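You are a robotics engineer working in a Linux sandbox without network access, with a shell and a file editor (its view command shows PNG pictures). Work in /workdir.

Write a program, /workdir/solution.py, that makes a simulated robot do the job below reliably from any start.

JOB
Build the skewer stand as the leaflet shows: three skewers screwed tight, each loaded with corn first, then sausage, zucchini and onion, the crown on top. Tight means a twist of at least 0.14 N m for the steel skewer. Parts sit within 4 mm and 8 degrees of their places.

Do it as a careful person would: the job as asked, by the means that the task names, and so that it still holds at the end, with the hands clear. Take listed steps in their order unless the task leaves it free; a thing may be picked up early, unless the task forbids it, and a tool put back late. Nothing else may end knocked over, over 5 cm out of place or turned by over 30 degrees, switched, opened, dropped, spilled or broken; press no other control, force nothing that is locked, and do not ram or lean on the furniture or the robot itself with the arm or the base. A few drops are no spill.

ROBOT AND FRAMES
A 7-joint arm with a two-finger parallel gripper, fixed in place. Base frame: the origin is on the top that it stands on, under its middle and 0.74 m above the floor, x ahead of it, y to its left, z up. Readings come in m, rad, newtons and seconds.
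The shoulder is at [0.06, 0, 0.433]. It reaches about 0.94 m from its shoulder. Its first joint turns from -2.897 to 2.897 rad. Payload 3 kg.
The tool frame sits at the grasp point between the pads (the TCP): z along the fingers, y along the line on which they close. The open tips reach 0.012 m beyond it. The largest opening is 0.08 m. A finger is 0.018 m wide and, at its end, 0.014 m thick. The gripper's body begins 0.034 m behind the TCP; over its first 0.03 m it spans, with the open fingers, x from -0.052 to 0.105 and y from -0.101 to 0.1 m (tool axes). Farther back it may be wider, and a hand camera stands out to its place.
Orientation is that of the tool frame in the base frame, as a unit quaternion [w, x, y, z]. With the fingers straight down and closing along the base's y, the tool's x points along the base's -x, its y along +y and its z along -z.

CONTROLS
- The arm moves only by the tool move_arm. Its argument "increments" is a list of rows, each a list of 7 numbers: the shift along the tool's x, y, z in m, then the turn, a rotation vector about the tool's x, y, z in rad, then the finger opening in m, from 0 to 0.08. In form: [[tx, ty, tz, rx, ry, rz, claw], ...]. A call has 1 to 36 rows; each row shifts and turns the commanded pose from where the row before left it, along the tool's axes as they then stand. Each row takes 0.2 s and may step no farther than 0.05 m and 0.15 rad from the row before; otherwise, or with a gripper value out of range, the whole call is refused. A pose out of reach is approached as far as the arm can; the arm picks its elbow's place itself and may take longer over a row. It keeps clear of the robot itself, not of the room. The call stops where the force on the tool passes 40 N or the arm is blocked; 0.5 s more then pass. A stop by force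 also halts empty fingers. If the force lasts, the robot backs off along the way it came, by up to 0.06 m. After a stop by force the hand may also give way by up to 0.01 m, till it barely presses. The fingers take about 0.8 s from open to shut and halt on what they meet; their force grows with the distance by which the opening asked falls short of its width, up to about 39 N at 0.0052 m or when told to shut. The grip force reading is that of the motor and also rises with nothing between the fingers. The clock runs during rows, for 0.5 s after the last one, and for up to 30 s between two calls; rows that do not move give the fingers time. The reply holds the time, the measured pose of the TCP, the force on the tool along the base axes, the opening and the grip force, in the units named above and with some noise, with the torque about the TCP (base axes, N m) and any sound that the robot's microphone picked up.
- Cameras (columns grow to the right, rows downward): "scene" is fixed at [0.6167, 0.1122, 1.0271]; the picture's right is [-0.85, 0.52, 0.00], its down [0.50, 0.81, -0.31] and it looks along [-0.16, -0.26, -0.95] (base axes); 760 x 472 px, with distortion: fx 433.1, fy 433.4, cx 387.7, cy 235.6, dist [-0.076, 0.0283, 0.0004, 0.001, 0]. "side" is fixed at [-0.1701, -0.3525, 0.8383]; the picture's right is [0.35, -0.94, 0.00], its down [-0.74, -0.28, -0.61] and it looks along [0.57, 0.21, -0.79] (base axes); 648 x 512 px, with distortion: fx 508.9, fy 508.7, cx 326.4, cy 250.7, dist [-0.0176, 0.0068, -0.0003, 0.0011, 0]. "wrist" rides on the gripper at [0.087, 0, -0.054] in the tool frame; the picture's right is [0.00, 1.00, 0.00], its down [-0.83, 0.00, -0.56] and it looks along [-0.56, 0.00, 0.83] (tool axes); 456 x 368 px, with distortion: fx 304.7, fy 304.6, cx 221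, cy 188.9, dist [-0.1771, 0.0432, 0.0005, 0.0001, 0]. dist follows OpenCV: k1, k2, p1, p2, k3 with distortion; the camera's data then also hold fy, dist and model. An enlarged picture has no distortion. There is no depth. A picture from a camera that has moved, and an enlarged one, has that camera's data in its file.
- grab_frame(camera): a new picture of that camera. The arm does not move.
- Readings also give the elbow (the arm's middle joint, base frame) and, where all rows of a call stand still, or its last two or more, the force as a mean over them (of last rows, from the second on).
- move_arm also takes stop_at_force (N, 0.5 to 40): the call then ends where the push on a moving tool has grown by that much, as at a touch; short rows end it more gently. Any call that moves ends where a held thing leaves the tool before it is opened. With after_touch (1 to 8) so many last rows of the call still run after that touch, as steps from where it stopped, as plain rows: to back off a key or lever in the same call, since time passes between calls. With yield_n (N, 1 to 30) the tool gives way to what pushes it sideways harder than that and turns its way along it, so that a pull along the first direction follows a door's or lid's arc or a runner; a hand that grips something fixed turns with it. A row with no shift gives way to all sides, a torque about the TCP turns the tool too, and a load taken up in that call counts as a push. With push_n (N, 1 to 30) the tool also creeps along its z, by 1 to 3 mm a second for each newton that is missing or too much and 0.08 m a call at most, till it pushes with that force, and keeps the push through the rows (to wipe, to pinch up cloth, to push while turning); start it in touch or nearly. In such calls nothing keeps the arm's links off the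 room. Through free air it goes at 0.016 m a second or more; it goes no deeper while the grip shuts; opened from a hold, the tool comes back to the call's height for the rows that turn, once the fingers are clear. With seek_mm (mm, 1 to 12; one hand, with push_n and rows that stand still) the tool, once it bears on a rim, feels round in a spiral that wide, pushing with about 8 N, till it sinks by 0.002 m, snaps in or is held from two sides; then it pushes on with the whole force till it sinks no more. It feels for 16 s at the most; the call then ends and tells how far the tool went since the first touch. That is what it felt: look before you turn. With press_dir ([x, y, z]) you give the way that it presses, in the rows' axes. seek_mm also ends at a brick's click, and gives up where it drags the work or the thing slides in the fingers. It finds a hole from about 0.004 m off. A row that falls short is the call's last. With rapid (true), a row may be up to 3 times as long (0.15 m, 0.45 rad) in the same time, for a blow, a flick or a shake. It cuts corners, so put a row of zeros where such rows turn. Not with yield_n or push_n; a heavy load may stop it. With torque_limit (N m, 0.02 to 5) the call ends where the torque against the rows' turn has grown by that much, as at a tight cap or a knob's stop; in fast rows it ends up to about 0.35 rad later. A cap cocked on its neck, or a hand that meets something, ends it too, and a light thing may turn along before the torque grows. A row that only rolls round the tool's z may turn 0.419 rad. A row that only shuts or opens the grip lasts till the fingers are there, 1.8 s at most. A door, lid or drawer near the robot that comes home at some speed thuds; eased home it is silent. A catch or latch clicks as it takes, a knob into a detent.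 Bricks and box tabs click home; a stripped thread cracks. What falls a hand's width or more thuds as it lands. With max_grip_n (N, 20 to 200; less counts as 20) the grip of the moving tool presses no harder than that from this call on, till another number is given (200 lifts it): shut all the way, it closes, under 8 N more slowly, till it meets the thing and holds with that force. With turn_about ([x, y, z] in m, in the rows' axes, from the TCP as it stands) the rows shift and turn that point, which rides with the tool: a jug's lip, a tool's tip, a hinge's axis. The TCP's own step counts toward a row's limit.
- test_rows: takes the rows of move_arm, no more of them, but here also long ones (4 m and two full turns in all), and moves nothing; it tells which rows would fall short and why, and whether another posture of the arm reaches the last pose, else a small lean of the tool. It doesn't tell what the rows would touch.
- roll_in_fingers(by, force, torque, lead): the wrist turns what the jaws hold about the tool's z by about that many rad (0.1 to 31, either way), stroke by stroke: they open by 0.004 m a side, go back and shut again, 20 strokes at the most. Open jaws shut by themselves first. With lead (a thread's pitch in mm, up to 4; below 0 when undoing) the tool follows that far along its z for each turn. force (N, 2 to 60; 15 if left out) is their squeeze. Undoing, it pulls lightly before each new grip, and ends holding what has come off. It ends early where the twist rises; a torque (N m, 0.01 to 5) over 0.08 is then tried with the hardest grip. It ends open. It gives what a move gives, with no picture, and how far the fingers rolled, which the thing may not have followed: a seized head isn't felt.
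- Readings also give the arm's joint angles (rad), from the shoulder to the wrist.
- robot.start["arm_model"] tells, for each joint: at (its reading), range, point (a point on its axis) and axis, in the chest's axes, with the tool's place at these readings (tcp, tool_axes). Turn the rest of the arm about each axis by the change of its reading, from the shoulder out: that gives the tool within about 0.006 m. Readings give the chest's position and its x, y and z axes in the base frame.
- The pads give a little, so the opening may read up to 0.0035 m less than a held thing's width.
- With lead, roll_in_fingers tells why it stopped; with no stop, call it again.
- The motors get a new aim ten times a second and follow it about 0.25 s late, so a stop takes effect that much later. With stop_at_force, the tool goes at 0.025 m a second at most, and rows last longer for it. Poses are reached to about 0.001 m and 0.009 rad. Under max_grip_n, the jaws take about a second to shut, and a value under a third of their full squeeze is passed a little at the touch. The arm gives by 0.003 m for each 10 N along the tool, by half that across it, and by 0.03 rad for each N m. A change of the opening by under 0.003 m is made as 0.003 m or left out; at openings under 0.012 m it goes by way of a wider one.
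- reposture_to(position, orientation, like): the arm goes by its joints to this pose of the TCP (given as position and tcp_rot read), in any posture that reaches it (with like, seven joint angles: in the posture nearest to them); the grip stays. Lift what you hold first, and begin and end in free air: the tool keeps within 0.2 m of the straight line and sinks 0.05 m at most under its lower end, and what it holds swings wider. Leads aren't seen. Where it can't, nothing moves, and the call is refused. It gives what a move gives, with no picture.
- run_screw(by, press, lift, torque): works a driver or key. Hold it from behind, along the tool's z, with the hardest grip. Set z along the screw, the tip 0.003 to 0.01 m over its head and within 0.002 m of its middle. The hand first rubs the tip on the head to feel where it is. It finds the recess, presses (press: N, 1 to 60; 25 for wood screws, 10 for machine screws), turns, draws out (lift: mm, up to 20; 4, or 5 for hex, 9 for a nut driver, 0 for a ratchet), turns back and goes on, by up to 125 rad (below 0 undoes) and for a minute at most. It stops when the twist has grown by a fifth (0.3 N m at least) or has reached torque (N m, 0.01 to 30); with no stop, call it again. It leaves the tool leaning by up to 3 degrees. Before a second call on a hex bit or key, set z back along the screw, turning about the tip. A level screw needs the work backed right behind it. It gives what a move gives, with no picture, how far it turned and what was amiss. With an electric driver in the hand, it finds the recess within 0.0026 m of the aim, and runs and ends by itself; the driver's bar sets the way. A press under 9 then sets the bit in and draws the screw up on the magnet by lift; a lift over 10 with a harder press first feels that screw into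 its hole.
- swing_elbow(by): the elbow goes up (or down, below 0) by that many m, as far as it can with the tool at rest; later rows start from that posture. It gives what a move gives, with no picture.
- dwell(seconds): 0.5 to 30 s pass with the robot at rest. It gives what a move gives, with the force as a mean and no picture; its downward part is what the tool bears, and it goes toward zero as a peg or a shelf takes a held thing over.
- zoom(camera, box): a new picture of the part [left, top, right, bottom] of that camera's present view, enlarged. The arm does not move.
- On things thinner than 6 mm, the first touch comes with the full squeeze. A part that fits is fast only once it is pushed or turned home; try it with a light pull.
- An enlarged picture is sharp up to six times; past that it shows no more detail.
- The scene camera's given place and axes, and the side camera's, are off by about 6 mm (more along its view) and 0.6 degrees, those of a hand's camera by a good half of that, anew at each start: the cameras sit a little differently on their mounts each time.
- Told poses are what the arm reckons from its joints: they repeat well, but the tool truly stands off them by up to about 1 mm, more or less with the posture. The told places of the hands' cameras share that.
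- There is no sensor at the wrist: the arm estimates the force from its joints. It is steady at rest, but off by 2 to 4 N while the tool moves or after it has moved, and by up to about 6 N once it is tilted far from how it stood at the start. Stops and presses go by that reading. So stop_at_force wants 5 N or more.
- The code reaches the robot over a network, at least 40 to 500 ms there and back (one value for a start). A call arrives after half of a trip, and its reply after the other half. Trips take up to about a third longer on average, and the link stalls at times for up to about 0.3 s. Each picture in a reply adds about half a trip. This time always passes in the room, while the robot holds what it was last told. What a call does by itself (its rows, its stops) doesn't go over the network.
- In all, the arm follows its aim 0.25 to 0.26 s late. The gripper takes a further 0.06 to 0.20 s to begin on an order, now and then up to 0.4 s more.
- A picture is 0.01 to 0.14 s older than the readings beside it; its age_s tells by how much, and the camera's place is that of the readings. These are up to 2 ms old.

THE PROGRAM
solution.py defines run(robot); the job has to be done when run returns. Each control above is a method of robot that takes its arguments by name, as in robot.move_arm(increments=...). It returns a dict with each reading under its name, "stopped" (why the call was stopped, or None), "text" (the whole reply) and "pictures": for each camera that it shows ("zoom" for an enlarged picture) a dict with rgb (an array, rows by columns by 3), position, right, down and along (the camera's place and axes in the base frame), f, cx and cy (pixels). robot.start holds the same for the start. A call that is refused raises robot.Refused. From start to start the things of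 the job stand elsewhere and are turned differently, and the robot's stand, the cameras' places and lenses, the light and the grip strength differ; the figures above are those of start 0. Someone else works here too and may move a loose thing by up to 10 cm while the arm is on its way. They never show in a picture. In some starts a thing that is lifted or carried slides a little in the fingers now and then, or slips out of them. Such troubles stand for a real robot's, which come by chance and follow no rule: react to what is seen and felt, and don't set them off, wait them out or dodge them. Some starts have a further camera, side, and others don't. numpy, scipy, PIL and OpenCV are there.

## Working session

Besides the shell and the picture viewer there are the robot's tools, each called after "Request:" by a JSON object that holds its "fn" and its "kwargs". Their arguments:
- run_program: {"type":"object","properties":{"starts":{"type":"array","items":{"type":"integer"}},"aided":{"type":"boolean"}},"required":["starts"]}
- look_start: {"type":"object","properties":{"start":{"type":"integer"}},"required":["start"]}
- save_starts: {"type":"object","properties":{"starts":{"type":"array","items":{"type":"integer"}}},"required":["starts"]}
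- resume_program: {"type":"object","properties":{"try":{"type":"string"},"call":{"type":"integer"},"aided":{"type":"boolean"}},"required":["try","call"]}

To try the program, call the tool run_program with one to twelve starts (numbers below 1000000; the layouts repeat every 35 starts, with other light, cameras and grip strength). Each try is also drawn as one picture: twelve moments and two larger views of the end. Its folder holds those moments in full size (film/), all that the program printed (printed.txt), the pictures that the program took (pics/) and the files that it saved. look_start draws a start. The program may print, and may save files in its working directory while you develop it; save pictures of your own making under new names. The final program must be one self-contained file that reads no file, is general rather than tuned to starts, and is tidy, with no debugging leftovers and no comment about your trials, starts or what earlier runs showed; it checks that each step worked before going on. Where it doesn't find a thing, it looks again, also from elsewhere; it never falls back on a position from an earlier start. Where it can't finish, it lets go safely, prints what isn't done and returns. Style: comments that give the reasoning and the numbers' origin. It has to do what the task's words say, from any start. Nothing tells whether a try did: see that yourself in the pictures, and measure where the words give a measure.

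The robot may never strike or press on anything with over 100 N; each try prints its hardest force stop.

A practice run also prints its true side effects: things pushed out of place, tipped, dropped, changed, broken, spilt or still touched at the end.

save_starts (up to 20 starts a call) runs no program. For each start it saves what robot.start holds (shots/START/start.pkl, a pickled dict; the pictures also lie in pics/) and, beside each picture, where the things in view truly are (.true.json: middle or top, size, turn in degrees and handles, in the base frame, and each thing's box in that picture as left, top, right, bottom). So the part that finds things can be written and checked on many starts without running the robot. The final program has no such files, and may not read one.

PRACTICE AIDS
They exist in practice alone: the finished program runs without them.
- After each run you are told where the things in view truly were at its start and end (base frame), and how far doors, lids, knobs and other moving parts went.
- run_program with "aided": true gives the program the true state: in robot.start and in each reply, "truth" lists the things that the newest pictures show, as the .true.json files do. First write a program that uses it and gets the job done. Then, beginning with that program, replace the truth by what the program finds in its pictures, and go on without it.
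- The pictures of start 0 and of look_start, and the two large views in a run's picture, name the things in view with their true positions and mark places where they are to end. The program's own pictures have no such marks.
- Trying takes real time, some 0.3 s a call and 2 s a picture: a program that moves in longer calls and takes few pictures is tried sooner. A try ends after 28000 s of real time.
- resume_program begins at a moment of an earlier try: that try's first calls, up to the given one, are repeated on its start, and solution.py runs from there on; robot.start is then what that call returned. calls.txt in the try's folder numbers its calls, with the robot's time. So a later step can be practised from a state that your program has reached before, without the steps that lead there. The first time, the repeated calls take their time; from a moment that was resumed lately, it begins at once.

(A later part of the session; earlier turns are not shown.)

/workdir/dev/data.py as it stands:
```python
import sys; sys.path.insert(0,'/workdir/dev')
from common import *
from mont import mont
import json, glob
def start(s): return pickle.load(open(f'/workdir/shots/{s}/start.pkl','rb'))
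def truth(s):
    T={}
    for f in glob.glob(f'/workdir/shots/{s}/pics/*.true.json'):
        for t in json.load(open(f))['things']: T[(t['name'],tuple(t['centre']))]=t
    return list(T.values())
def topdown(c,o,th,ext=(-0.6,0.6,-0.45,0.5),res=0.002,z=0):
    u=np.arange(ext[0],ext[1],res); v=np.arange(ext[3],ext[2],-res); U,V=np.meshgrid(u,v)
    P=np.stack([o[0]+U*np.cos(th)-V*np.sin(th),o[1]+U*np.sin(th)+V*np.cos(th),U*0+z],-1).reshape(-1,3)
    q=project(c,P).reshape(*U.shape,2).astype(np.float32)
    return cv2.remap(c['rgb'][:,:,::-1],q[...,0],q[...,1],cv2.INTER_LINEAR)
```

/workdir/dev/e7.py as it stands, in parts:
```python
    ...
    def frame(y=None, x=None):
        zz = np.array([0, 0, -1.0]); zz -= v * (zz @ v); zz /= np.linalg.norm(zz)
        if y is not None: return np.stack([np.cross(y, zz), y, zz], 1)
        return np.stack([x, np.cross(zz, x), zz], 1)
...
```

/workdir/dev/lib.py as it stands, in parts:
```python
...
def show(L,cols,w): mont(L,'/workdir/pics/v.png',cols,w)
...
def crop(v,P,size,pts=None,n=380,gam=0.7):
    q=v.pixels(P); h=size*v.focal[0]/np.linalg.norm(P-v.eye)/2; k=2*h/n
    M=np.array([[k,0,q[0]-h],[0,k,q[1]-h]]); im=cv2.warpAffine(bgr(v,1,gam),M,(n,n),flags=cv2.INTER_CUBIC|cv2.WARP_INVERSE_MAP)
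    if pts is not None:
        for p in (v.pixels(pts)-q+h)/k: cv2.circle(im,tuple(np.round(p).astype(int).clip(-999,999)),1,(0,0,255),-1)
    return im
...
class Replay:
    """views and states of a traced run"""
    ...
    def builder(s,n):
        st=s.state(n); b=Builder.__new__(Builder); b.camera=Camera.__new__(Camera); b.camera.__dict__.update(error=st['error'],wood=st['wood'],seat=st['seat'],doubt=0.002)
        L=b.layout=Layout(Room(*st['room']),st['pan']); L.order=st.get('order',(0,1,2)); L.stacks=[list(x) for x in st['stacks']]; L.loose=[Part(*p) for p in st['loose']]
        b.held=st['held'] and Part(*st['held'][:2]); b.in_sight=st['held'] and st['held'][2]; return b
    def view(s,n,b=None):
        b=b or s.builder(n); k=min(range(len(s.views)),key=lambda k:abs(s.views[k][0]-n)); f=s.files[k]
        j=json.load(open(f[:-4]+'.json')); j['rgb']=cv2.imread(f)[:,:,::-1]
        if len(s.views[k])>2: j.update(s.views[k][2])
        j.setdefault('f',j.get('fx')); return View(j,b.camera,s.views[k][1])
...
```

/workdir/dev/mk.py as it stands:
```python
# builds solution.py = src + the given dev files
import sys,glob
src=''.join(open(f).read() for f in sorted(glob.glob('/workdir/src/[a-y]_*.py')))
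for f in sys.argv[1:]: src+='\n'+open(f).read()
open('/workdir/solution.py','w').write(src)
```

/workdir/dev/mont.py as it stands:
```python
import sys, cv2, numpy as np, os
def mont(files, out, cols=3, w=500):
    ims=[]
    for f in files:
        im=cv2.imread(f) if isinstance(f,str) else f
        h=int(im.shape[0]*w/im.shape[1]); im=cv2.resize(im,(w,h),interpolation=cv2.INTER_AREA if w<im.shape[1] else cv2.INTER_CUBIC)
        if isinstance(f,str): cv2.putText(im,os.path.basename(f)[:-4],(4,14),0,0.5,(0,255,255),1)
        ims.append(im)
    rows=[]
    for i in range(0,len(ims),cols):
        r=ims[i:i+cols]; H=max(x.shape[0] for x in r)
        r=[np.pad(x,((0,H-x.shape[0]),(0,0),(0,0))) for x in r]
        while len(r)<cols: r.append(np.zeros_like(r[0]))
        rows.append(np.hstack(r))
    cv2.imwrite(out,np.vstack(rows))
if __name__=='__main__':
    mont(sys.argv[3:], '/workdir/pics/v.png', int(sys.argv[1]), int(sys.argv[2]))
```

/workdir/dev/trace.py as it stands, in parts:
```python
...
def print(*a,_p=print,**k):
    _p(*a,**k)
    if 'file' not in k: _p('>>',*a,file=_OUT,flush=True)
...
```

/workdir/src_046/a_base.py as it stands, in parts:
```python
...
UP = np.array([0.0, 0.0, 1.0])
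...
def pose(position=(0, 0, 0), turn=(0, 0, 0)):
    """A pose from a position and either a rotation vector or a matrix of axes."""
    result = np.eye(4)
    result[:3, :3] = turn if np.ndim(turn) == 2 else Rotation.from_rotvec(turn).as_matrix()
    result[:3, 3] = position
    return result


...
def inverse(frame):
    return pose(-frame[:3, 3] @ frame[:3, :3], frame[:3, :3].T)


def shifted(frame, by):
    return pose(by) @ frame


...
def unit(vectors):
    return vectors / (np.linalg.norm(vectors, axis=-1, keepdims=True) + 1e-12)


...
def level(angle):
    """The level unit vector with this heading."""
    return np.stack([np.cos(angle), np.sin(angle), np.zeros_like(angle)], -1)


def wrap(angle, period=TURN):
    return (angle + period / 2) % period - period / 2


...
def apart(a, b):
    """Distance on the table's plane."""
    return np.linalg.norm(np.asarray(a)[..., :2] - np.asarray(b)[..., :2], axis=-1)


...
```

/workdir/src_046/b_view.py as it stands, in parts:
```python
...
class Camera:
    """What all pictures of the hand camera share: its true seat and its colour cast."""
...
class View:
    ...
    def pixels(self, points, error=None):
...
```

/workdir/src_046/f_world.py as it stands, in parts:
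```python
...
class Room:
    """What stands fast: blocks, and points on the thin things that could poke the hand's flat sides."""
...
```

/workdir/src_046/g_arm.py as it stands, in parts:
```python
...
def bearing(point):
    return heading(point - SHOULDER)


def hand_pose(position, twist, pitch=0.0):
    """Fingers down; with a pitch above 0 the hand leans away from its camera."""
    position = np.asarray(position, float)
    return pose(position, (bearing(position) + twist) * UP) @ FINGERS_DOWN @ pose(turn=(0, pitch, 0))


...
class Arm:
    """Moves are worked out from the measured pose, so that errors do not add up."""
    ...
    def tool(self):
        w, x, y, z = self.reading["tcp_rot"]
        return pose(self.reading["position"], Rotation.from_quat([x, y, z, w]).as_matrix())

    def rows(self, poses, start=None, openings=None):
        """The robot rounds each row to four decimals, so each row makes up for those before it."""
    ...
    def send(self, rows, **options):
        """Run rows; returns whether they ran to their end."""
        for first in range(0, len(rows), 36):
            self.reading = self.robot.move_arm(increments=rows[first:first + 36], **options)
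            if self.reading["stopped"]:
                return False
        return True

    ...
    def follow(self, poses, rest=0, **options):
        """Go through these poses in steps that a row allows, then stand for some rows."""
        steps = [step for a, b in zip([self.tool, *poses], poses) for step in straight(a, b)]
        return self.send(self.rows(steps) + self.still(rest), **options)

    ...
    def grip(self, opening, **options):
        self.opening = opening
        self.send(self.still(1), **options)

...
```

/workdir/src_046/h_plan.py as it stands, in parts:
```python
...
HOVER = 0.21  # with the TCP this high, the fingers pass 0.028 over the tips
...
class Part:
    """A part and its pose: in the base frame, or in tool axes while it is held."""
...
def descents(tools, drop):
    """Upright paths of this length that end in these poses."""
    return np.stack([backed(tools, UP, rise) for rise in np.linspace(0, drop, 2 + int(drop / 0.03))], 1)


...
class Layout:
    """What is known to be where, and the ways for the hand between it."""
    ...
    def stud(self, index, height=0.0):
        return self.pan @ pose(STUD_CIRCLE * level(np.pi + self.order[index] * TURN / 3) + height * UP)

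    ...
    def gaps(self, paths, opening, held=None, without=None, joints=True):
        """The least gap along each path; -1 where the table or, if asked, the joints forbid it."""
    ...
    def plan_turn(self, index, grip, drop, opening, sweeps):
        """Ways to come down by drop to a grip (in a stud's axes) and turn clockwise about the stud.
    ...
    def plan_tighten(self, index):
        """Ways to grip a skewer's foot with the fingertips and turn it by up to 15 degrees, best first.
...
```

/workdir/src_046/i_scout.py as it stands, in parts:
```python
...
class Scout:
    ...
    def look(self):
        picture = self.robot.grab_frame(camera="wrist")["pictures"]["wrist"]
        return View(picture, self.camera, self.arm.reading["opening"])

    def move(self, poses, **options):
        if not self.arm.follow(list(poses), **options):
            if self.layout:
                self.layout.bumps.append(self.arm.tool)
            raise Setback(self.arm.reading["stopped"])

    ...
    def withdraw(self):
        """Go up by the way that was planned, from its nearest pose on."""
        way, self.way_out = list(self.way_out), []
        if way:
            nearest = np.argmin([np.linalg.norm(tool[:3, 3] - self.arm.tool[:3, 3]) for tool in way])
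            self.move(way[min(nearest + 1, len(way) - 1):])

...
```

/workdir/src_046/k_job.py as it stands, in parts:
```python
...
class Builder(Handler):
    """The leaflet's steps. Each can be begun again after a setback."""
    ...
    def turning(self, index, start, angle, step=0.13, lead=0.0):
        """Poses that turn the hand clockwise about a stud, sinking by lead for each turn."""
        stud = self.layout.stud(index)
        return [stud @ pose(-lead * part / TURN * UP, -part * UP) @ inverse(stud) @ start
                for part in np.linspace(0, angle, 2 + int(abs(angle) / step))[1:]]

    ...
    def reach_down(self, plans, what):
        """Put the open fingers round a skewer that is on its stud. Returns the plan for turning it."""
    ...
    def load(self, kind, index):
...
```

```bash
cd /workdir && sed -n 1,60p src/e_spot.py | grep -n "=" | head -40; sed -n 92,104p runs/046_start45/calls.txt | cut -c1-150; grep -n "def \|^class " dev/aid.py | head -40
```

```text
6:PAN_RADIUS, PAN_HEIGHT = 0.0848, 0.0193
7:HANDLE_END, HANDLE_SIDE = 0.1074, 0.022
8:HANDLE_UNDERSIDE, HANDLE_TOP = 0.015, 0.018
9:STUD_CIRCLE, STUD_TOP = 0.042, 0.025
10:FOOT_RADIUS, FOOT_HEIGHT = 0.0135, 0.018
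11:ROD_RADIUS, SKEWER_LENGTH = 0.003, 0.156
12:HOLE_RADIUS = 0.004
13:RING_RADIUS, RING_HEIGHT = 0.0105, 0.004  # the crown's three rings
14:KNOB_RADIUS, KNOB_TOP = 0.011, 0.034
17:Food = namedtuple("Food", "radius height face warm pink")
18:FOODS = {  # in the leaflet's order
24:Sighting = namedtuple("Sighting", "score pose")
25:CELL = 0.0015
28:def ring_mean(layer, inner, outer, cell=CELL):
30:    distance = apart(plan_grid((0, 0), np.ceil(outer / cell) * cell, cell, 0), (0, 0))
31:    kernel = ramp(distance, outer + cell / 2, outer - cell / 2)
32:    kernel *= ramp(distance, inner - cell / 2, inner + cell / 2) if inner else 1
33:    return cv2.filter2D(layer.astype(np.float32), -1, kernel / kernel.sum(), borderType=cv2.BORDER_CONSTANT)
36:def summits(score, points, least, spacing, cell=CELL):
38:    size = 2 * int(spacing / cell) + 1
39:    score = score.astype(np.float32)
40:    tops = (score >= cv2.dilate(score, np.ones((size, size)))) & (score > least)
41:    return sorted(zip(score[tops], points[tops]), key=lambda top: -top[0])
46:    warm, pink = tones.warm - tones.warm.clip(*food.warm), tones.pink - tones.pink.clip(*food.pink)
57:    food = FOODS[kind]
58:    inner = 0.014 if kind == "corn" else 0.006  # corn has a pale core
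59:    points = plan_grid(centre, half, CELL, food.height + BOARD_HEIGHT / 2)
60:    tones = view.tones(points)
92 211.7 s grab_frame
93 212.8 s move_arm
94 216.3 s move_arm
95 217.6 s move_arm
96 217.9 s grab_frame
97 219.2 s move_arm
98 219.6 s test_rows
99 225.9 s move_arm
100 234.3 s move_arm
101 234.5 s grab_frame
102 235.7 s move_arm
103 238.3 s move_arm
104 239.4 s move_arm
5:def true_pose(t,room=None):
16:def aid_layout(T):
21:def tell(a,tag=''):
24:def snap(robot,a,cam,tag,**extra):
28:def dump(robot):
```

```bash
cd /workdir && cat src/i_scout.py
```

```text
# ---------------------------------------------------------------------------- finding things


# How far the hand camera may sit from its told place, by the robot's description.
SEAT_DOUBT = np.array([0.003, 0.003, 0.007, 0.006, 0.006, 0.006])


class Setback(Exception):
    """A step went wrong in a way that another try may mend."""


def top_of(kind):
    """Height of the face by which a part is known."""
    return FOODS[kind].height if kind in FOODS else {"skewer": FOOT_HEIGHT, "crown": KNOB_TOP}[kind]


class Scout:
    """Finds the room, the pan and the parts, and keeps track of them."""

    def __init__(self, robot):
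        self.robot, self.arm, self.camera = robot, Arm(robot), Camera(robot.start)
        self.layout, self.held, self.surveyed = None, None, False
        self.way_out = []  # poses from the present work up to where the hand may travel

    def look(self):
        picture = self.robot.grab_frame(camera="wrist")["pictures"]["wrist"]
        return View(picture, self.camera, self.arm.reading["opening"])

    def move(self, poses, **options):
        if not self.arm.follow(list(poses), **options):
            if self.layout:
                self.layout.bumps.append(self.arm.tool)
            raise Setback(self.arm.reading["stopped"])

    def travel(self, goal):
        route = self.layout.route(self.arm.tool, goal, self.arm.reading["opening"], self.held)
        if route.gap < LEAST:
            raise Setback("there is no clear way")
        self.move(route.path, rest=2)
        self.arm.lift_elbow()

    def withdraw(self):
        """Go up by the way that was planned, from its nearest pose on."""
        way, self.way_out = list(self.way_out), []
        if way:
            nearest = np.argmin([np.linalg.norm(tool[:3, 3] - self.arm.tool[:3, 3]) for tool in way])
            self.move(way[min(nearest + 1, len(way) - 1):])

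    def unwind(self):
        """Turn a wound upper arm back, high up and with the hand empty.

        Where the robot finds no way to, it does farther out, where that arm stands upright.
        """
        angle, _, _, twist, _, _ = polar(self.arm.tool)
        for radius in (0.4, 0.53):
            goal = from_polar([angle, radius, 0.36, np.clip(twist, -0.5, 1.0), 0, 0])
            if self.arm.winding > 1.0 and self.layout.gaps(goal[None, None], 0.08)[0] > ENOUGH:
                self.travel(goal)
                with suppress(self.robot.Refused):
                    self.arm.swing_to(goal)

    def survey(self):
        """Look all round from high up, where nothing stands, then closer where needed."""
        self.camera = Camera(self.robot.start)
        angle, _, _, twist, _, _ = polar(self.arm.tool)
        self.move(arc(self.arm.tool, from_polar([angle, 0.36, 0.42, twist, 0, 0])))
        views = []
        for angle in np.linspace(1, -1, 7) * np.copysign(TURN / 4, angle):
            self.arm.swing_to(hand_pose(SHOULDER * [1, 1, 0] + 0.35 * level(angle) + 0.48 * UP, 0, 0.33))
            views.append(self.look())
        self.camera.wood = wood_colour(views)
        self.layout = Layout(find_room(views))
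        self.find_pan(views)
        around = self.circle_pan(HOVER)
        self.fit_pan(around, SEAT_DOUBT)
        views += around
        self.layout.room = find_room(views)
        for view in views:
            self.notice(view)
        self.search(NEEDED)
        self.fit_pan(around + self.circle_pan(0.1), SEAT_DOUBT)
        self.camera.doubt, self.layout.order, self.surveyed = 0.002, self.layout.best_order(), True

    def places_to_search(self, first):
        """Each look covers about 0.4 by 0.5 m, so these overlap. A second round looks from elsewhere."""
        grid = place(self.layout.room.corner, list(product((0.15, 0.4, 0.65), (0.15, 0.45, 0.72), [0.0])))
        grid = grid[self.layout.room.distance(grid) > 0]
        return [*first, *sorted(grid, key=lambda point: apart(point, first[0] if first else self.layout.room.corner[:3, 3]))] * 2

    def looks_round(self, first=()):
        eyes = []
        for point in self.places_to_search(first):
            tool = self.layout.vantage(point, eyes)
            if tool is not None and self.layout.route(self.arm.tool, tool, 0.08, self.held).gap > LEAST:
                self.travel(tool)
                view = self.look()
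                eyes.append(view.eye)
                yield view

    def find_pan(self, views):
        room = self.layout.room
        for batch in chain([views], ([view] for view in self.looks_round())):
            found = [one for view in batch for one in spot(view, "pan", *view.footprint(), least=0.4)
                     if room.on_table(one.pose[:3, 3], 0.05) and room.in_line(view.eye, one.pose[:3, 3])]
            if found:
                self.layout.pan = max(found, key=lambda one: one.score).pose
                return
        raise Setback("the pan is nowhere to be seen")

    def circle_pan(self, height, count=4, hidden=True):
        """Views of the pan from up to four sides; the arm cannot hold the hand upright nearer than 0.33."""
        middle = self.layout.pan[:3, 3]
        middle = middle + max(0, 0.33 - apart(middle, SHOULDER)) * level(bearing(middle))
        twists = sorted((-1.0, 0.3, 1.6, 2.9), key=lambda twist: abs(twist - polar(self.arm.tool)[3]))[:count]
        views = []
        for twist in sorted(twists, reverse=bool(polar(self.arm.tool)[3] > np.mean(twists))):
            top = max(height, HOVER)
            path = descents(hand_pose(middle + height * UP, twist)[None], top - height)
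            if self.layout.gaps(path, 0.08, self.held)[0] > ENOUGH:
                self.travel(path[0, -1])
                self.way_out = path[0]
                self.move(path[0, :1], rest=2)
                views.append(self.hide_known(self.look()) if hidden else self.look())
                self.withdraw()
        return views

    def fit_pan(self, views, seat_doubt=np.zeros(6)):
        """Measure the pan in several views. The camera's true seat is the one with which they agree."""
        if not views:
            raise Setback("the hand cannot get over the pan")
        pan = self.layout.pan
        for doubt, reach, share in ((0.004, 0.015, 1), (0.0013, 0.003, 0.6)):
            pan, support, _ = fit(pan_shape, pan, views, (doubt, doubt, 0, 0, 0, 10 * doubt), reach, share * seat_doubt)
        if support < 0.65:
            raise Setback("the pan is not where it was")
        self.layout.pan = pan

    def follow_pan(self):
        """The pan is loose: measure it anew after work on it, and search for it if it has gone."""
        height = HOVER + (GRIPS[self.held.kind][0] if self.held else 0)
        views = self.circle_pan(height, 2)
        try:
            self.fit_pan(views)
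        except Setback:
            self.find_pan([self.look()])
            self.fit_pan(self.circle_pan(height))

    def watch_pan(self, view):
        """The hand must not go down beside a stand that someone has moved."""
        middle = self.layout.pan[:3, 3]
        if any(apart(one.pose[:3, 3], middle) > 0.015 for one in spot(view, "pan", middle, 0.22, least=0.5)[:1]):
            raise Setback("the pan is not where it was")

    def hide_known(self, view):
        """Leave what stands on the pan and what the hand holds out of a view."""
        for part in self.layout.built() + ([Part(self.held.kind, view.tool @ self.held.pose)] if self.held else []):
            hide_part(view, part.kind, part.pose)
        return view

    def plain_sight(self, view, part):
        """Whether a view must show a part, if that is where it is thought to be."""
        top = place(part.pose, top_of(part.kind) * UP)
        return (view.tones(circle(0.028, 0, 12, top)).seen.all() and unit(view.eye - top) @ part.pose[:3, 2] > 0.75
                and self.layout.room.in_line(view.eye, top))

    def plausible(self, view, kind, top):
        """Whether a loose part can be where a view shows the like of its top."""
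        room = self.layout.room
        if kind == "skewer":  # the crown's rings and the board's corners look like a foot
            if (any(apart(top, crown.spot) < STUD_CIRCLE + 0.008 for crown in self.sure_of("crown"))
                    or room.board.distance(top * [1, 1, 0]) < 0.005):
                return False
        return room.on_table(top, 0.01) and room.in_line(view.eye, top) and apart(top, self.layout.pan[:3, 3]) > PAN_RADIUS

    def notice(self, view):
        """Bring the list of loose parts up to date with a view; a near one counts more than a far one."""
        layout = self.layout
        self.hide_known(view)
        # The corn's pale core looks like a zucchini, so corn goes first where two kinds are seen in one place.
        found = sorted(((one.score + (kind == "corn"), kind, one) for kind in NEEDED
                        for one in spot(view, kind, *view.footprint())), key=lambda entry: -entry[0])
        confirmed = []
        for _, kind, one in found:
            top = place(one.pose, top_of(kind) * UP)
            if not self.plausible(view, kind, top) or any(apart(top, other.spot) < 0.02 for other in confirmed):
                continue
            there = [old for old in layout.loose if apart(old.spot, top) < 0.02]
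            if kind == "zucchini" and any(old.kind == "corn" for old in there):
                confirmed += [old for old in there if old.kind == "corn"]
                continue
            part = next((old for old in there if old.kind == kind), None)
            if part is None:
                part = Part(kind, one.pose, 0.0)
                layout.loose.append(part)
            distance = np.linalg.norm(view.eye - top)
            if distance < part.seen_from or (distance < 0.4 and apart(part.spot, top) > 0.008):
                part.pose, part.seen_from = layout.room.rests(kind, one.pose)[0], distance
            gain = 1.5 * (one.score - 0.3) * ramp(distance, 1.1, 0.4)
            for other in {part, *there}:
                other.belief = min(1.0, other.belief + (gain if other is part else -gain))
            confirmed.append(part)
        for part in layout.loose:
            if part not in confirmed and self.plain_sight(view, part):
                part.belief -= 0.6 * ramp(np.linalg.norm(view.eye - part.spot), 0.7, 0.35)
        layout.loose = [part for part in layout.loose if part.belief > 0]

    def sure_of(self, kind):
        return [part for part in self.layout.loose if part.kind == kind and part.belief >= SURE and part.misses < 2]

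    def search(self, wanted, first=()):
        """Look round till so many loose parts of each kind are known; returns whether they are."""
        def complete():
            return all(len(self.sure_of(kind)) >= count for kind, count in wanted.items())

        doubtful = [part.spot for part in self.layout.likely() if part.kind in wanted and part.belief < SURE]
        for view in [] if complete() else self.looks_round([*first, *doubtful]):
            self.notice(view)
            if complete():
                break
        return complete()

    def locate(self, part, views):
        """Measure a part's pose exactly; returns whether the last view bears it out."""
        lean, yaw = 0.08 * (part.kind in FOODS), 0.05 * (part.kind == "crown")
        rise = 0.002 * (part.kind in FOODS)
        top = pose(place(part.pose, top_of(part.kind) * UP), part.pose[:3, :3])
        guesses = self.layout.room.rests(part.kind, top) + [part.pose]
        found = max((fit(SHAPES[part.kind], guess, views, (0.003, 0.003, rise, lean, lean, yaw), 0.01)
                     for guess in guesses), key=lambda one: one.support)
        if tilt(found.pose) < 0.07:
            flat = self.layout.room.flat(found.pose)
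            found = fit(SHAPES[part.kind], flat, views, (0.0015, 0.0015, 0, 0, 0, yaw / 4), 0.003)
        last = fit(SHAPES[part.kind], found.pose, views[-1:], np.zeros(6), 0.0)
        if last.support < 0.33 or last.count < 24:
            return False
        part.pose, part.seen_from = found.pose, 0.0
        return True

    def in_place(self, part):
        """Whether a part on the stand is seen within 0.004 of its place, from here or from another side."""
        def seen(view):
            found = fit(SHAPES[part.kind], part.pose, [view], (0.0006, 0.0006, 0.004, 0.02, 0.02, 0), 0.004)
            return found.support > 0.6 and found.count >= 24 and abs(found.pose - part.pose)[2, 3] < 0.004
        return seen(self.look()) or any(map(seen, self.circle_pan(HOVER + 0.03, hidden=False)))

    def locate_pan(self, view):
        """Measure the pan anew in a view taken from where the hand is about to work."""
        self.hide_known(view)
        found = likelier(*(fit(pan_shape, self.layout.pan, [view], (doubt, doubt, 0, 0, 0, turn), 3 * doubt)
                           for doubt, turn in ((0.001, 0.005), (0.003, 0.03))))
        if found.count >= 40 and found.support < 0.6:
            raise Setback("the pan is not where it was")
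        if found.count >= 40:
            self.layout.pan = found.pose
```

```bash
cd /workdir && cat > dev/rig.py <<'EOF'
def restore(robot,run,n):
    S=pickle.load(open(f'/workdir/runs/{run}/states.pkl','rb'))[0]; st=S[max(k for k in S if k<=n)]
    b=Builder.__new__(Builder); b.robot=robot; b.arm=Arm(robot); b.camera=Camera.__new__(Camera); b.camera.__dict__.update(error=st['error'],wood=st['wood'],seat=st['seat'],doubt=0.002)
    L=b.layout=Layout(Room(*st['room']),st['pan']); L.order=st.get('order',(0,1,2)); L.stacks=[list(x) for x in st['stacks']]; L.loose=[Part(*p) for p in st['loose']]
    b.held=st['held'] and Part(*st['held'][:2]); b.in_sight=st['held'] and st['held'][2]; b.surveyed=True; b.way_out=[]; b.to_spin=0
    if b.held: b.arm.opening=0.0
    return b
def yaw(b,i,ref):
    T=b.robot.grab_frame(camera='scene')['truth']
    f=lambda T:[t['yaw'] for t in T if t['name']=='steel skewer' and apart(t['centre'],b.layout.stud(i)[:3,3])<0.02]
    if not f(T): T=T+b.robot.grab_frame(camera='wrist')['truth']
    s=f(T); p=[t for t in T if t['name']=='skewer pan'][0]
    return (int(wrap(ref-(s[0]-p['yaw']),360)) if s else None),p['centre'][:2],p['yaw']
def gripat(side,roll,lean,h,x,z):
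    turn = Rotation.align_vectors([UP, (1, 0, 0)], [unit(np.array([lean, roll * side, -1])), (1, 0, 0)],weights=[np.inf, 1])[0].as_matrix()
    return pose(h * UP, turn) @ pose((-x, 0, -z))
EOF
cat > dev/e22.py <<'EOF'
def _run(robot):
    b=restore(robot,'046_start45',97); a=b.arm; i=0; stud=b.layout.stud(i); Y=lambda:yaw(b,i,147.)
    def stroke(start,ang,step=0.03,off=(0,0,0),shut=False,**k):
        d=np.array([unit(start[:3,0]*[1,1,0]),unit(start[:3,1]*[1,1,0]),UP]).T@off
        P=[shifted(p,d) for p in [start]+b.turning(i,start,ang,step)]
        if shut: a.opening=0.0
        else: a.grip(0.0,max_grip_n=200)
        a.send(a.rows(P[0 if np.any(off) else 1:]),**k); a.grip(0.04); b.move([start])
    def plan(side,v): return b.layout.plan_turn(i,gripat(side,*v),HOVER-0.025,0.04,[2])[0]
    def loosen(p):
        L=b.turning(i,p.path[0],0.26)[-1]; b.move([L])
        for _ in range(4):
            y=Y()[0]
            if y<-20: break
            stroke(L,-min(0.26,np.radians(y+24)))
        b.move([p.path[0]])
    p=plan(1,B); b.reach_down([p],'foot')
    for k in VARIANTS:
        loosen(p); L=[Y()[0]]
        for _ in range(4): stroke(p.path[0],0.26,**k); y=Y(); L.append(y[0])
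        print(k,L,y[1:])
    b.withdraw()
B=(0.13,0.75,0.025,0,0.0105)
VARIANTS=[dict(),dict(step=0.14),dict(step=0.3,rapid=True),dict(step=0.01),dict(yield_n=2),dict(off=(0,0.001,0)),dict(off=(0,-0.001,0)),dict(off=(0.001,0,0)),dict(off=(-0.001,0,0)),dict(off=(0,0,0.001)),dict(off=(0,0,-0.001)),dict(shut=True,step=0.07)]
EOF
python3 dev/mk.py dev/trace.py dev/aid.py dev/rig.py dev/e22.py
```

```text
(no output)
```

Request:
{"fn": "resume_program", "kwargs": {"try": "046_start45", "call": 97, "aided": true}}

```text
start 45: the program ran to its end; ended at 660 s after 348 calls; force stops 0; side effects: none; picture: runs/047_start45/film.png
truly, at the start (base frame, m): skewer pan middle [0.344, -0.277, 0.013], turned -178.0 degrees; corn wheel middle [0.602, -0.073, 0.014], turned -136.0 degrees; sausage slice middle [0.376, -0.409, 0.013], turned -92.0 degrees; zucchini slice middle [0.705, -0.192, 0.011], turned 113.0 degrees; onion slice middle [0.669, -0.509, 0.012], turned 5.0 degrees; corn wheel middle [0.606, -0.152, 0.023], turned -95.0 degrees; sausage slice middle [0.621, -0.329, 0.022], turned 60.0 degrees; zucchini slice middle [0.72, -0.304, 0.011], turned 83.0 degrees; onion slice middle [0.494, -0.087, 0.012], turned 22.0 degrees; corn wheel middle [0.382, -0.097, 0.014], turned -57.0 degrees; sausage slice middle [0.605, -0.481, 0.013], turned -65.0 degrees; zucchini slice middle [0.597, -0.221, 0.02], turned -25.0 degrees; onion slice middle [0.529, -0.321, 0.021], turned -90.0 degrees; skewer crown middle [0.113, -0.178, 0.017], turned -156.0 degrees; steel skewer middle [0.202, -0.4, 0.078], turned -165.0 degrees; steel skewer middle [0.134, -0.356, 0.078], turned -152.0 degrees
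truly, at the end (base frame, m): skewer pan middle [0.344, -0.277, 0.013], turned -179.0 degrees; corn wheel middle [0.602, -0.073, 0.014], turned -136.0 degrees; sausage slice middle [0.376, -0.409, 0.013], turned -92.0 degrees; zucchini slice middle [0.705, -0.192, 0.011], turned 113.0 degrees; onion slice middle [0.669, -0.509, 0.012], turned 5.0 degrees; corn wheel middle [0.606, -0.152, 0.023], turned -95.0 degrees; sausage slice middle [0.621, -0.329, 0.022], turned 60.0 degrees; zucchini slice middle [0.72, -0.304, 0.011], turned 83.0 degrees; onion slice middle [0.494, -0.087, 0.012], turned 22.0 degrees; corn wheel middle [0.382, -0.097, 0.014], turned -57.0 degrees; sausage slice middle [0.605, -0.481, 0.013], turned -65.0 degrees; zucchini slice middle [0.597, -0.221, 0.02], turned -25.0 degrees; onion slice middle [0.529, -0.321, 0.021], turned -90.0 degrees; skewer crown middle [0.113, -0.178, 0.017], turned -156.0 degrees; steel skewer middle [0.202, -0.4, 0.078], turned -165.0 degrees; steel skewer middle [0.307, -0.268, 0.092], turned -18.0 degrees
{} [-24, -16, -16, -16, -16] ([0.344, -0.277], -179.0)
{'step': 0.14} [-21, -16, -16, -14, -13] ([0.344, -0.277], -179.0)
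{'step': 0.3, 'rapid': True} [-23, -17, -15, -15, -14] ([0.344, -0.277], -179.0)
{'step': 0.01} [-23, -18, -16, -16, -15] ([0.344, -0.277], -179.0)
{'yield_n': 2} [-22, -15, -15, -15, -15] ([0.344, -0.277], -179.0)
{'off': (0, 0.001, 0)} [-24, -18, -16, -16, -16] ([0.344, -0.276], -179.0)
{'off': (0, -0.001, 0)} [-23, -15, -15, -15, -15] ([0.343, -0.277], -179.0)
{'off': (0.001, 0, 0)} [-23, -18, -17, -16, -16] ([0.344, -0.277], -179.0)
{'off': (-0.001, 0, 0)} [-23, -17, -17, -17, -16] ([0.344, -0.277], -179.0)
{'off': (0, 0, 0.001)} [-23, -18, -18, -17, -17] ([0.344, -0.277], -179.0)
{'off': (0, 0, -0.001)} [-23, -16, -15, -15, -14] ([0.344, -0.277], -179.0)
{'shut': True, 'step': 0.07} [-24, -17, -16, -15, -14] ([0.344, -0.277], -179.0)
```

```bash
cd /workdir && cat >> dev/rig.py <<'EOF'
def gripuv(side,roll,lean,u,v,w=0):
    return shifted(gripat(side,roll,lean,0,0,0),(u*1e-3,w*1e-3,v*1e-3))
class Rig:
    def __init__(s,robot,run,n,i,ref,N=200):
        s.b=b=restore(robot,run,n); s.a=b.arm; s.i=i; s.ref=ref; s.N=N
        s.p=b.layout.plan_tighten(i)[0]; b.reach_down([s.p],'foot'); s.frame=s.p.path[0]@inverse(gripat(1,0.13,0.75,0.025,0,0.0105))
    def Y(s): return yaw(s.b,s.i,s.ref)
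    def stroke(s,start,ang,step=0.07,**k):
        a=s.a; a.grip(0.0,max_grip_n=s.N); s.o=a.reading['opening']
        a.send(a.rows(s.b.turning(s.i,start,ang,step)),**k); a.grip(0.04); s.b.move([start])
    def loosen(s,start):
        L=s.b.turning(s.i,start,0.26)[-1]; s.b.move([L]); y=s.y
        for _ in range(5):
            if y<-19: break
            s.stroke(L,-min(0.26,np.radians(y+25))); y=s.Y()[0]
        s.y=y
    y=-24
    def test(s,tag,grip,n=3,back=None,**k):
        s.loosen(s.frame@back if back is not None else s.p.path[0]); y0=s.y; start=s.frame@grip
        if not s.a.follow([start],stop_at_force=8): print(tag,'touch'); s.b.move([s.p.path[0]]); return
        for _ in range(n): s.stroke(start,0.26,**k)
        y=s.Y(); s.y=y[0]; print(tag,y0,'->',y[0],'o %.1f'%(s.o*1e3))
EOF
cat > dev/e22.py <<'EOF'
def _run(robot):
    r=Rig(robot,'046_start45',97,0,147.)
    for v in (31.5,33.5,35.5,37.5):
        for u in (-12,-10,-8,-6,-4,-2):
            r.test((u,v),gripuv(1,0.13,0.75,u,v))
    r.b.withdraw()
EOF
python3 dev/mk.py dev/trace.py dev/aid.py dev/rig.py dev/e22.py
```

```text
(no output)
```

Request:
{"fn": "resume_program", "kwargs": {"try": "046_start45", "call": 97, "aided": true}}

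```text
start 45: the program ran to its end; ended at 618 s after 315 calls; force stops 2, the hardest at 47 N; side effects: sk rod1 is still touched; picture: runs/048_start45/film.png
truly, at the start (base frame, m): skewer pan middle [0.344, -0.277, 0.013], turned -178.0 degrees; corn wheel middle [0.602, -0.073, 0.014], turned -136.0 degrees; sausage slice middle [0.376, -0.409, 0.013], turned -92.0 degrees; zucchini slice middle [0.705, -0.192, 0.011], turned 113.0 degrees; onion slice middle [0.669, -0.509, 0.012], turned 5.0 degrees; corn wheel middle [0.606, -0.152, 0.023], turned -95.0 degrees; sausage slice middle [0.621, -0.329, 0.022], turned 60.0 degrees; zucchini slice middle [0.72, -0.304, 0.011], turned 83.0 degrees; onion slice middle [0.494, -0.087, 0.012], turned 22.0 degrees; corn wheel middle [0.382, -0.097, 0.014], turned -57.0 degrees; sausage slice middle [0.605, -0.481, 0.013], turned -65.0 degrees; zucchini slice middle [0.597, -0.221, 0.02], turned -25.0 degrees; onion slice middle [0.529, -0.321, 0.021], turned -90.0 degrees; skewer crown middle [0.113, -0.178, 0.017], turned -156.0 degrees; steel skewer middle [0.202, -0.4, 0.078], turned -165.0 degrees; steel skewer middle [0.134, -0.356, 0.078], turned -152.0 degrees
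truly, at the end (base frame, m): skewer pan middle [0.328, -0.267, 0.013], turned 178.0 degrees; corn wheel middle [0.602, -0.073, 0.014], turned -136.0 degrees; sausage slice middle [0.376, -0.409, 0.013], turned -92.0 degrees; zucchini slice middle [0.705, -0.192, 0.011], turned 113.0 degrees; onion slice middle [0.669, -0.509, 0.012], turned 5.0 degrees; corn wheel middle [0.606, -0.152, 0.023], turned -95.0 degrees; sausage slice middle [0.621, -0.329, 0.022], turned 60.0 degrees; zucchini slice middle [0.72, -0.304, 0.011], turned 83.0 degrees; onion slice middle [0.494, -0.087, 0.012], turned 22.0 degrees; corn wheel middle [0.382, -0.097, 0.014], turned -57.0 degrees; sausage slice middle [0.605, -0.481, 0.013], turned -65.0 degrees; zucchini slice middle [0.597, -0.221, 0.02], turned -25.0 degrees; onion slice middle [0.529, -0.321, 0.021], turned -90.0 degrees; skewer crown middle [0.113, -0.178, 0.017], turned -156.0 degrees; steel skewer middle [0.202, -0.4, 0.078], turned -165.0 degrees; steel skewer middle [0.292, -0.256, 0.092], turned -35.0 degrees
(-12, 31.5) -24 -> -19 o 27.4
(-10, 31.5) -24 -> -13 o 27.7
(-8, 31.5) -24 -> -15 o 28.1
(-6, 31.5) -23 -> -16 o 27.7
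(-4, 31.5) -22 -> -16 o 28.1
(-2, 31.5) -22 -> -13 o 28.1
(-12, 33.5) -23 -> -26 o 26.6
(-10, 33.5) -26 -> -15 o 27.4
(-8, 33.5) -23 -> -1 o 0.0
(-6, 33.5) -1 -> -1 o 0.0
(-4, 33.5) -1 -> -2 o 27.0
Traceback (most recent call last):
  File "solution.py", line 1974, in run
    try: _run(spy)
         ~~~~^^^^^
  File "solution.py", line 2053, in _run
    r.test((u,v),gripuv(1,0.13,0.75,u,v))
    ~~~~~~^^^^^^^^^^^^^^^^^^^^^^^^^^^^^^^
  File "solution.py", line 2044, in test
    s.loosen(s.frame@back if back is not None else s.p.path[0]); y0=s.y; start=s.frame@grip
    ~~~~~~~~^^^^^^^^^^^^^^^^^^^^^^^^^^^^^^^^^^^^^^^^^^^^^^^^^^^
  File "solution.py", line 2039, in loosen
    if y<-19: break
       ^^^^^
TypeError: '<' not supported between instances of 'NoneType' and 'int'
```

```bash
cd /workdir && cat src/e_tshapes.py | head -60; cd dev; python3 - <<'EOF'
from lib import *
R=Replay('046_start45')
L=[]
for n in (52,73,96):
    b=R.builder(n); v=R.view(n,b); L.append(crop(v,b.layout.stud(0,0.015)[:3,3],0.12,n=500))
show(L,3,500)
EOF
```

```text
def pan_shape(eye):
    """The dark pan's outline against the table: its rim and the handle that is flush with it."""
    contrast = np.add(BRIGHTER, 0.5 * np.array(WARMER))

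    def beside_handle(low, high):
        return lambda outward, points: facing(eye, low, high)(outward, points) & (outward[:, 0] < 0.95)

    edges = [round_edge(PAN_RADIUS, PAN_HEIGHT, contrast, count=120, keep=beside_handle(-1, 0)),
             round_edge(PAN_RADIUS, 0.0, contrast, count=120, keep=beside_handle(0.1, 1))]
    for start, end in (((0.087, -HANDLE_SIDE), (HANDLE_END - 0.003, -HANDLE_SIDE)),
                       ((HANDLE_END - 0.003, HANDLE_SIDE), (0.087, HANDLE_SIDE)),
                       ((HANDLE_END, -0.016), (HANDLE_END, 0.016))):
        along = np.subtract(end, start)
        side_in_sight = (eye[:2] - start) @ [along[1], -along[0]] > 0
        height = HANDLE_UNDERSIDE if side_in_sight else HANDLE_TOP
        edges.append(straight_edge((*start, height), (*end, height), contrast, 0.001 if along[0] else 0.004))
    return np.vstack(edges)


def drum(eye, radius, low, high, contrast, waist=None):
    """The outline of an upright cylinder, which may bulge to a waist, and the rim of its top."""
    waist = waist or radius
    spread = np.arccos(min(waist / np.linalg.norm(eye[:2]), 1))
    right, left = (waist * level(heading(eye) + side * spread) for side in (1, -1))
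    a, b = (low + share * (high - low) for share in (0.25, 0.75))
    return np.vstack([round_edge(radius, high, contrast, count=36, keep=facing(eye, -1, 0)),
                      round_edge(radius, high, ANY, count=36, keep=facing(eye, 0, 1)),
                      round_edge(radius, low, contrast, count=36, keep=facing(eye, 0.15, 1)),
                      straight_edge(right + a * UP, right + b * UP, contrast, 0.004),
                      straight_edge(left + b * UP, left + a * UP, contrast, 0.004)])


def slice_shape(food):
    def shape(eye):
        return np.vstack([round_edge(HOLE_RADIUS, food.height, BRIGHTER, count=30),
                          drum(eye, food.face, 0.0, food.height, ANY, food.radius)])
    return shape


def skewer_shape(eye):
    """Only the top of the foot shows well: its side and the rod mirror the table."""
    return round_edge(FOOT_RADIUS, FOOT_HEIGHT, ANY)


def crown_shape(eye):
    edges = [drum(eye, KNOB_RADIUS, 0.012, KNOB_TOP, ANY)]
    for ring in circle(STUD_CIRCLE, 0, 3):
        edges += [round_edge(HOLE_RADIUS, RING_HEIGHT, ANY, ring, 16),
                  round_edge(RING_RADIUS, RING_HEIGHT, ANY, ring, 24, lambda outward, _: outward @ unit(ring) > -0.8)]
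    return np.vstack(edges)


SHAPES = {"skewer": skewer_shape, "crown": crown_shape, **{kind: slice_shape(food) for kind, food in FOODS.items()}}
```

View /workdir/pics/v.png

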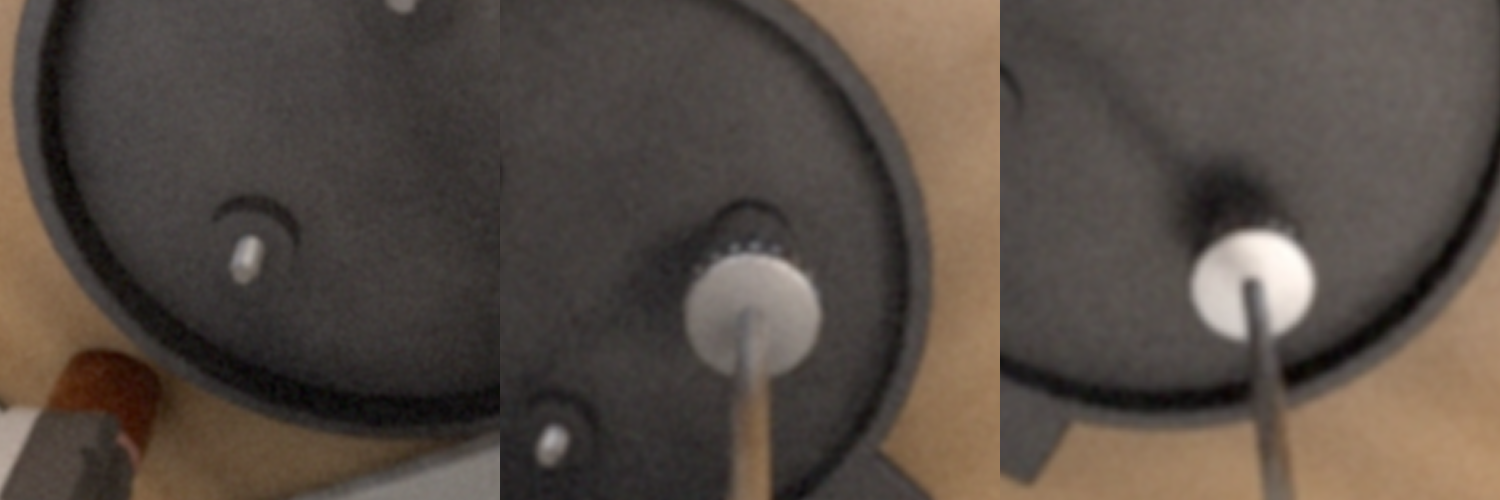

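```bash
cd /workdir && cat > dev/e22.py <<'EOF'
def _run(robot):
    r=Rig(robot,'046_start45',97,0,147.); b=r.b; out=[]
    def shot():
        v=b.look(); q=v.pixels(b.layout.stud(0,0.025)[:3,3]); h=62
        out.append(robot.zoom(camera='wrist',box=[int(q[0]-h),int(q[1]-h),int(q[0]+h),int(q[1]+h)])['pictures']['zoom']['rgb'])
    shot(); r.a.grip(0.0,max_grip_n=200); shot(); r.a.grip(0.04); b.withdraw()
    S=b.layout.stud(0)
    t=hand_pose(S[:3,3]+0.05*UP-0.1*level(bearing(S[:3,3])),0,0)
    for k,im in enumerate(out): cv2.imwrite(f'z{k}.png',im[:,:,::-1])
    print(robot.start['pictures'].keys())
EOF
python3 dev/mk.py dev/trace.py dev/aid.py dev/rig.py dev/e22.py
```

```text
(no output)
```

Request:
{"fn": "resume_program", "kwargs": {"try": "046_start45", "call": 97, "aided": true}}

```text
start 45: the program ran to its end; ended at 240 s after 10 calls; force stops 0; side effects: none; picture: runs/049_start45/film.png
truly, at the start (base frame, m): skewer pan middle [0.344, -0.277, 0.013], turned -178.0 degrees; corn wheel middle [0.602, -0.073, 0.014], turned -136.0 degrees; sausage slice middle [0.376, -0.409, 0.013], turned -92.0 degrees; zucchini slice middle [0.705, -0.192, 0.011], turned 113.0 degrees; onion slice middle [0.669, -0.509, 0.012], turned 5.0 degrees; corn wheel middle [0.606, -0.152, 0.023], turned -95.0 degrees; sausage slice middle [0.621, -0.329, 0.022], turned 60.0 degrees; zucchini slice middle [0.72, -0.304, 0.011], turned 83.0 degrees; onion slice middle [0.494, -0.087, 0.012], turned 22.0 degrees; corn wheel middle [0.382, -0.097, 0.014], turned -57.0 degrees; sausage slice middle [0.605, -0.481, 0.013], turned -65.0 degrees; zucchini slice middle [0.597, -0.221, 0.02], turned -25.0 degrees; onion slice middle [0.529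, -0.321, 0.021], turned -90.0 degrees; skewer crown middle [0.113, -0.178, 0.017], turned -156.0 degrees; steel skewer middle [0.202, -0.4, 0.078], turned -165.0 degrees; steel skewer middle [0.134, -0.356, 0.078], turned -152.0 degrees
truly, at the end (base frame, m): skewer pan middle [0.344, -0.277, 0.013], turned -179.0 degrees; corn wheel middle [0.602, -0.073, 0.014], turned -136.0 degrees; sausage slice middle [0.376, -0.409, 0.013], turned -92.0 degrees; zucchini slice middle [0.705, -0.192, 0.011], turned 113.0 degrees; onion slice middle [0.669, -0.509, 0.012], turned 5.0 degrees; corn wheel middle [0.606, -0.152, 0.023], turned -95.0 degrees; sausage slice middle [0.621, -0.329, 0.022], turned 60.0 degrees; zucchini slice middle [0.72, -0.304, 0.011], turned 83.0 degrees; onion slice middle [0.494, -0.087, 0.012], turned 22.0 degrees; corn wheel middle [0.382, -0.097, 0.014], turned -57.0 degrees; sausage slice middle [0.605, -0.481, 0.013], turned -65.0 degrees; zucchini slice middle [0.597, -0.221, 0.02], turned -25.0 degrees; onion slice middle [0.529, -0.321, 0.021], turned -90.0 degrees; skewer crown middle [0.113, -0.178, 0.017], turned -156.0 degrees; steel skewer middle [0.202, -0.4, 0.078], turned -165.0 degrees; steel skewer middle [0.307, -0.268, 0.092], turned -8.0 degrees
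dict_keys([])
```

```bash
cd /workdir/dev && python3 - <<'EOF'
from lib import *
L=[cv2.imread(f) for f in sorted(glob.glob('/workdir/runs/049_start45/z*.png'))]
L=[(255*(x/255.)**0.6).astype(np.uint8) for x in L]
show(L,2,700)
EOF
```

```text
(no output)
```

View /workdir/pics/v.png

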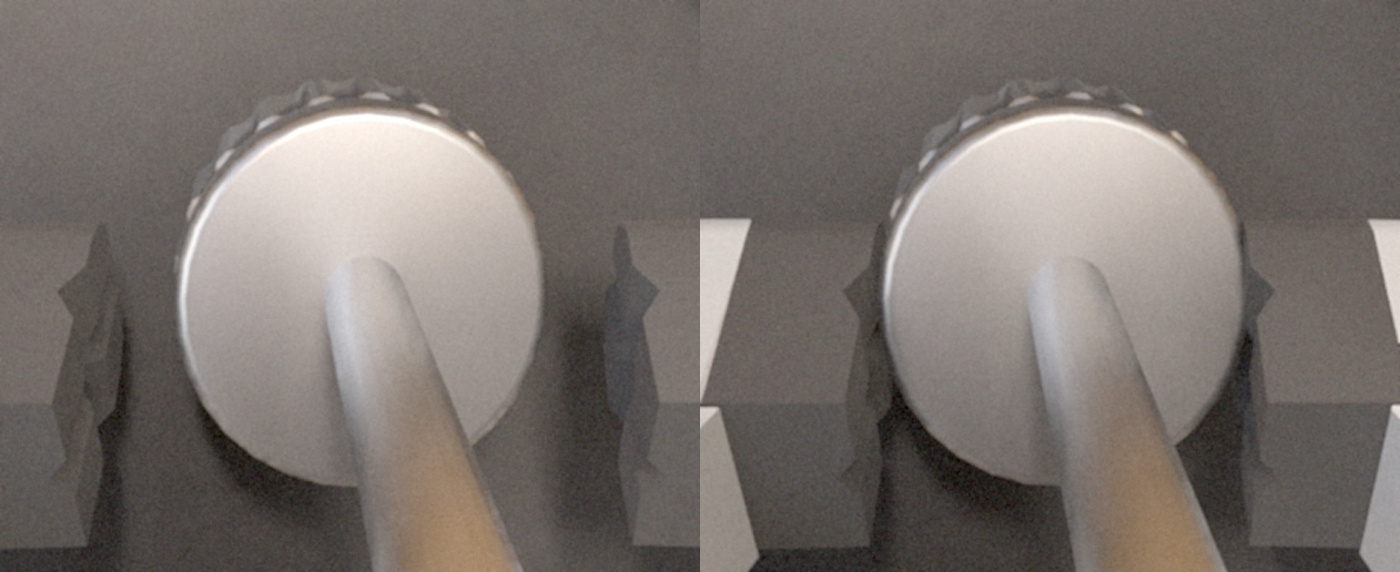

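```bash
cd /workdir && cat > dev/e22.py <<'EOF'
def _run(robot):
    r=Rig(robot,'046_start45',97,0,147.)
    for d in (4,8,12,16,20,-4,-8):
        r.test(('yaw',d),pose(turn=np.radians(d)*UP)@gripuv(1,0.13,0.75,-6.3,33.4))
    for roll,lean,u,v in ((0.13,0.75,-6,29.5),(0.13,0.75,-3,29.5),(0.13,0.75,-6,35.5),(0.13,0.75,-3,35.5),(0.13,0.75,-3,37.5),(0.13,0.9,-3,31),(0.13,0.9,0,31),(0.13,0.9,0,34),(0.13,0.9,-6,31),(0.2,0.75,-6,33),(0.2,0.75,-6,30),(0.28,0.75,-6,33),(0.13,0.62,-6,33)):
        r.test((roll,lean,u,v),gripuv(1,roll,lean,u,v))
    r.b.withdraw()
EOF
python3 dev/mk.py dev/trace.py dev/aid.py dev/rig.py dev/e22.py
```

```text
(no output)
```

Request:
{"fn": "resume_program", "kwargs": {"try": "046_start45", "call": 97, "aided": true}}

```text
start 45: the program ran to its end; ended at 1108 s after 724 calls; force stops 0; side effects: none; picture: runs/050_start45/film.png
truly, at the start (base frame, m): skewer pan middle [0.344, -0.277, 0.013], turned -178.0 degrees; corn wheel middle [0.602, -0.073, 0.014], turned -136.0 degrees; sausage slice middle [0.376, -0.409, 0.013], turned -92.0 degrees; zucchini slice middle [0.705, -0.192, 0.011], turned 113.0 degrees; onion slice middle [0.669, -0.509, 0.012], turned 5.0 degrees; corn wheel middle [0.606, -0.152, 0.023], turned -95.0 degrees; sausage slice middle [0.621, -0.329, 0.022], turned 60.0 degrees; zucchini slice middle [0.72, -0.304, 0.011], turned 83.0 degrees; onion slice middle [0.494, -0.087, 0.012], turned 22.0 degrees; corn wheel middle [0.382, -0.097, 0.014], turned -57.0 degrees; sausage slice middle [0.605, -0.481, 0.013], turned -65.0 degrees; zucchini slice middle [0.597, -0.221, 0.02], turned -25.0 degrees; onion slice middle [0.529, -0.321, 0.021], turned -90.0 degrees; skewer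 crown middle [0.113, -0.178, 0.017], turned -156.0 degrees; steel skewer middle [0.202, -0.4, 0.078], turned -165.0 degrees; steel skewer middle [0.134, -0.356, 0.078], turned -152.0 degrees
truly, at the end (base frame, m): skewer pan middle [0.325, -0.267, 0.013], turned 179.0 degrees; corn wheel middle [0.602, -0.073, 0.014], turned -136.0 degrees; sausage slice middle [0.376, -0.409, 0.013], turned -92.0 degrees; zucchini slice middle [0.705, -0.192, 0.011], turned 113.0 degrees; onion slice middle [0.669, -0.509, 0.012], turned 5.0 degrees; corn wheel middle [0.606, -0.152, 0.023], turned -95.0 degrees; sausage slice middle [0.621, -0.329, 0.022], turned 60.0 degrees; zucchini slice middle [0.72, -0.304, 0.011], turned 83.0 degrees; onion slice middle [0.494, -0.087, 0.012], turned 22.0 degrees; corn wheel middle [0.382, -0.097, 0.014], turned -57.0 degrees; sausage slice middle [0.605, -0.481, 0.013], turned -65.0 degrees; zucchini slice middle [0.597, -0.221, 0.02], turned -25.0 degrees; onion slice middle [0.529, -0.321, 0.021], turned -90.0 degrees; skewer crown middle [0.113, -0.178, 0.017], turned -156.0 degrees; steel skewer middle [0.202, -0.4, 0.078], turned -165.0 degrees; steel skewer middle [0.289, -0.257, 0.092], turned -28.0 degrees
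('yaw', 4) -24 -> -17 o 28.1
('yaw', 8) -23 -> -3 o 27.7
('yaw', 12) -2 -> -3 o 28.1
('yaw', 16) -2 -> -2 o 27.7
('yaw', 20) -2 -> -3 o 27.7
('yaw', -4) -3 -> -3 o 27.4
('yaw', -8) -3 -> -3 o 27.4
(0.13, 0.75, -6, 29.5) -3 -> -1 o 27.7
(0.13, 0.75, -3, 29.5) -1 -> 0 o 27.7
(0.13, 0.75, -6, 35.5) 0 -> -1 o 26.6
(0.13, 0.75, -3, 35.5) -1 -> -1 o 27.7
(0.13, 0.75, -3, 37.5) -1 -> -2 o 27.4
(0.13, 0.9, -3, 31) -1 -> 0 o 27.7
(0.13, 0.9, 0, 31) -1 -> 0 o 28.1
(0.13, 0.9, 0, 34) -1 -> -1 o 27.7
(0.13, 0.9, -6, 31) touch
(0.2, 0.75, -6, 33) -1 -> -2 o 27.4
(0.2, 0.75, -6, 30) touch
(0.28, 0.75, -6, 33) touch
(0.13, 0.62, -6, 33) -7 -> None o 0.0
```

```bash
cd /workdir && cat > dev/e22.py <<'EOF'
def _run(robot):
    r=Rig(robot,'046_start45',97,0,147.); a=r.a; b=r.b
    start=r.frame@pose(turn=np.radians(15)*UP)@gripuv(1,0.13,0.75,-6.3,33.4)
    P=b.turning(0,start,np.radians(75),np.radians(2.51))
    print(b.layout.gaps(np.array(P[::4])[:,None],0.03,without=0))
    b.move(b.turning(0,a.tool,-np.radians(15))); b.move([start]); a.grip(0.0,max_grip_n=200)
    for k,p in enumerate(P):
        b.move([p]); y=r.Y(); print('%.1f'%(2.5*k+2.5),*y,a.reading['opening'],a.reading['wrist_force'],a.reading['wrist_torque'][2])
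    a.grip(0.04); b.way_out=descents(a.tool[None],0.18)[0]; b.withdraw()
EOF
python3 dev/mk.py dev/trace.py dev/aid.py dev/rig.py dev/e22.py
```

```text
(no output)
```

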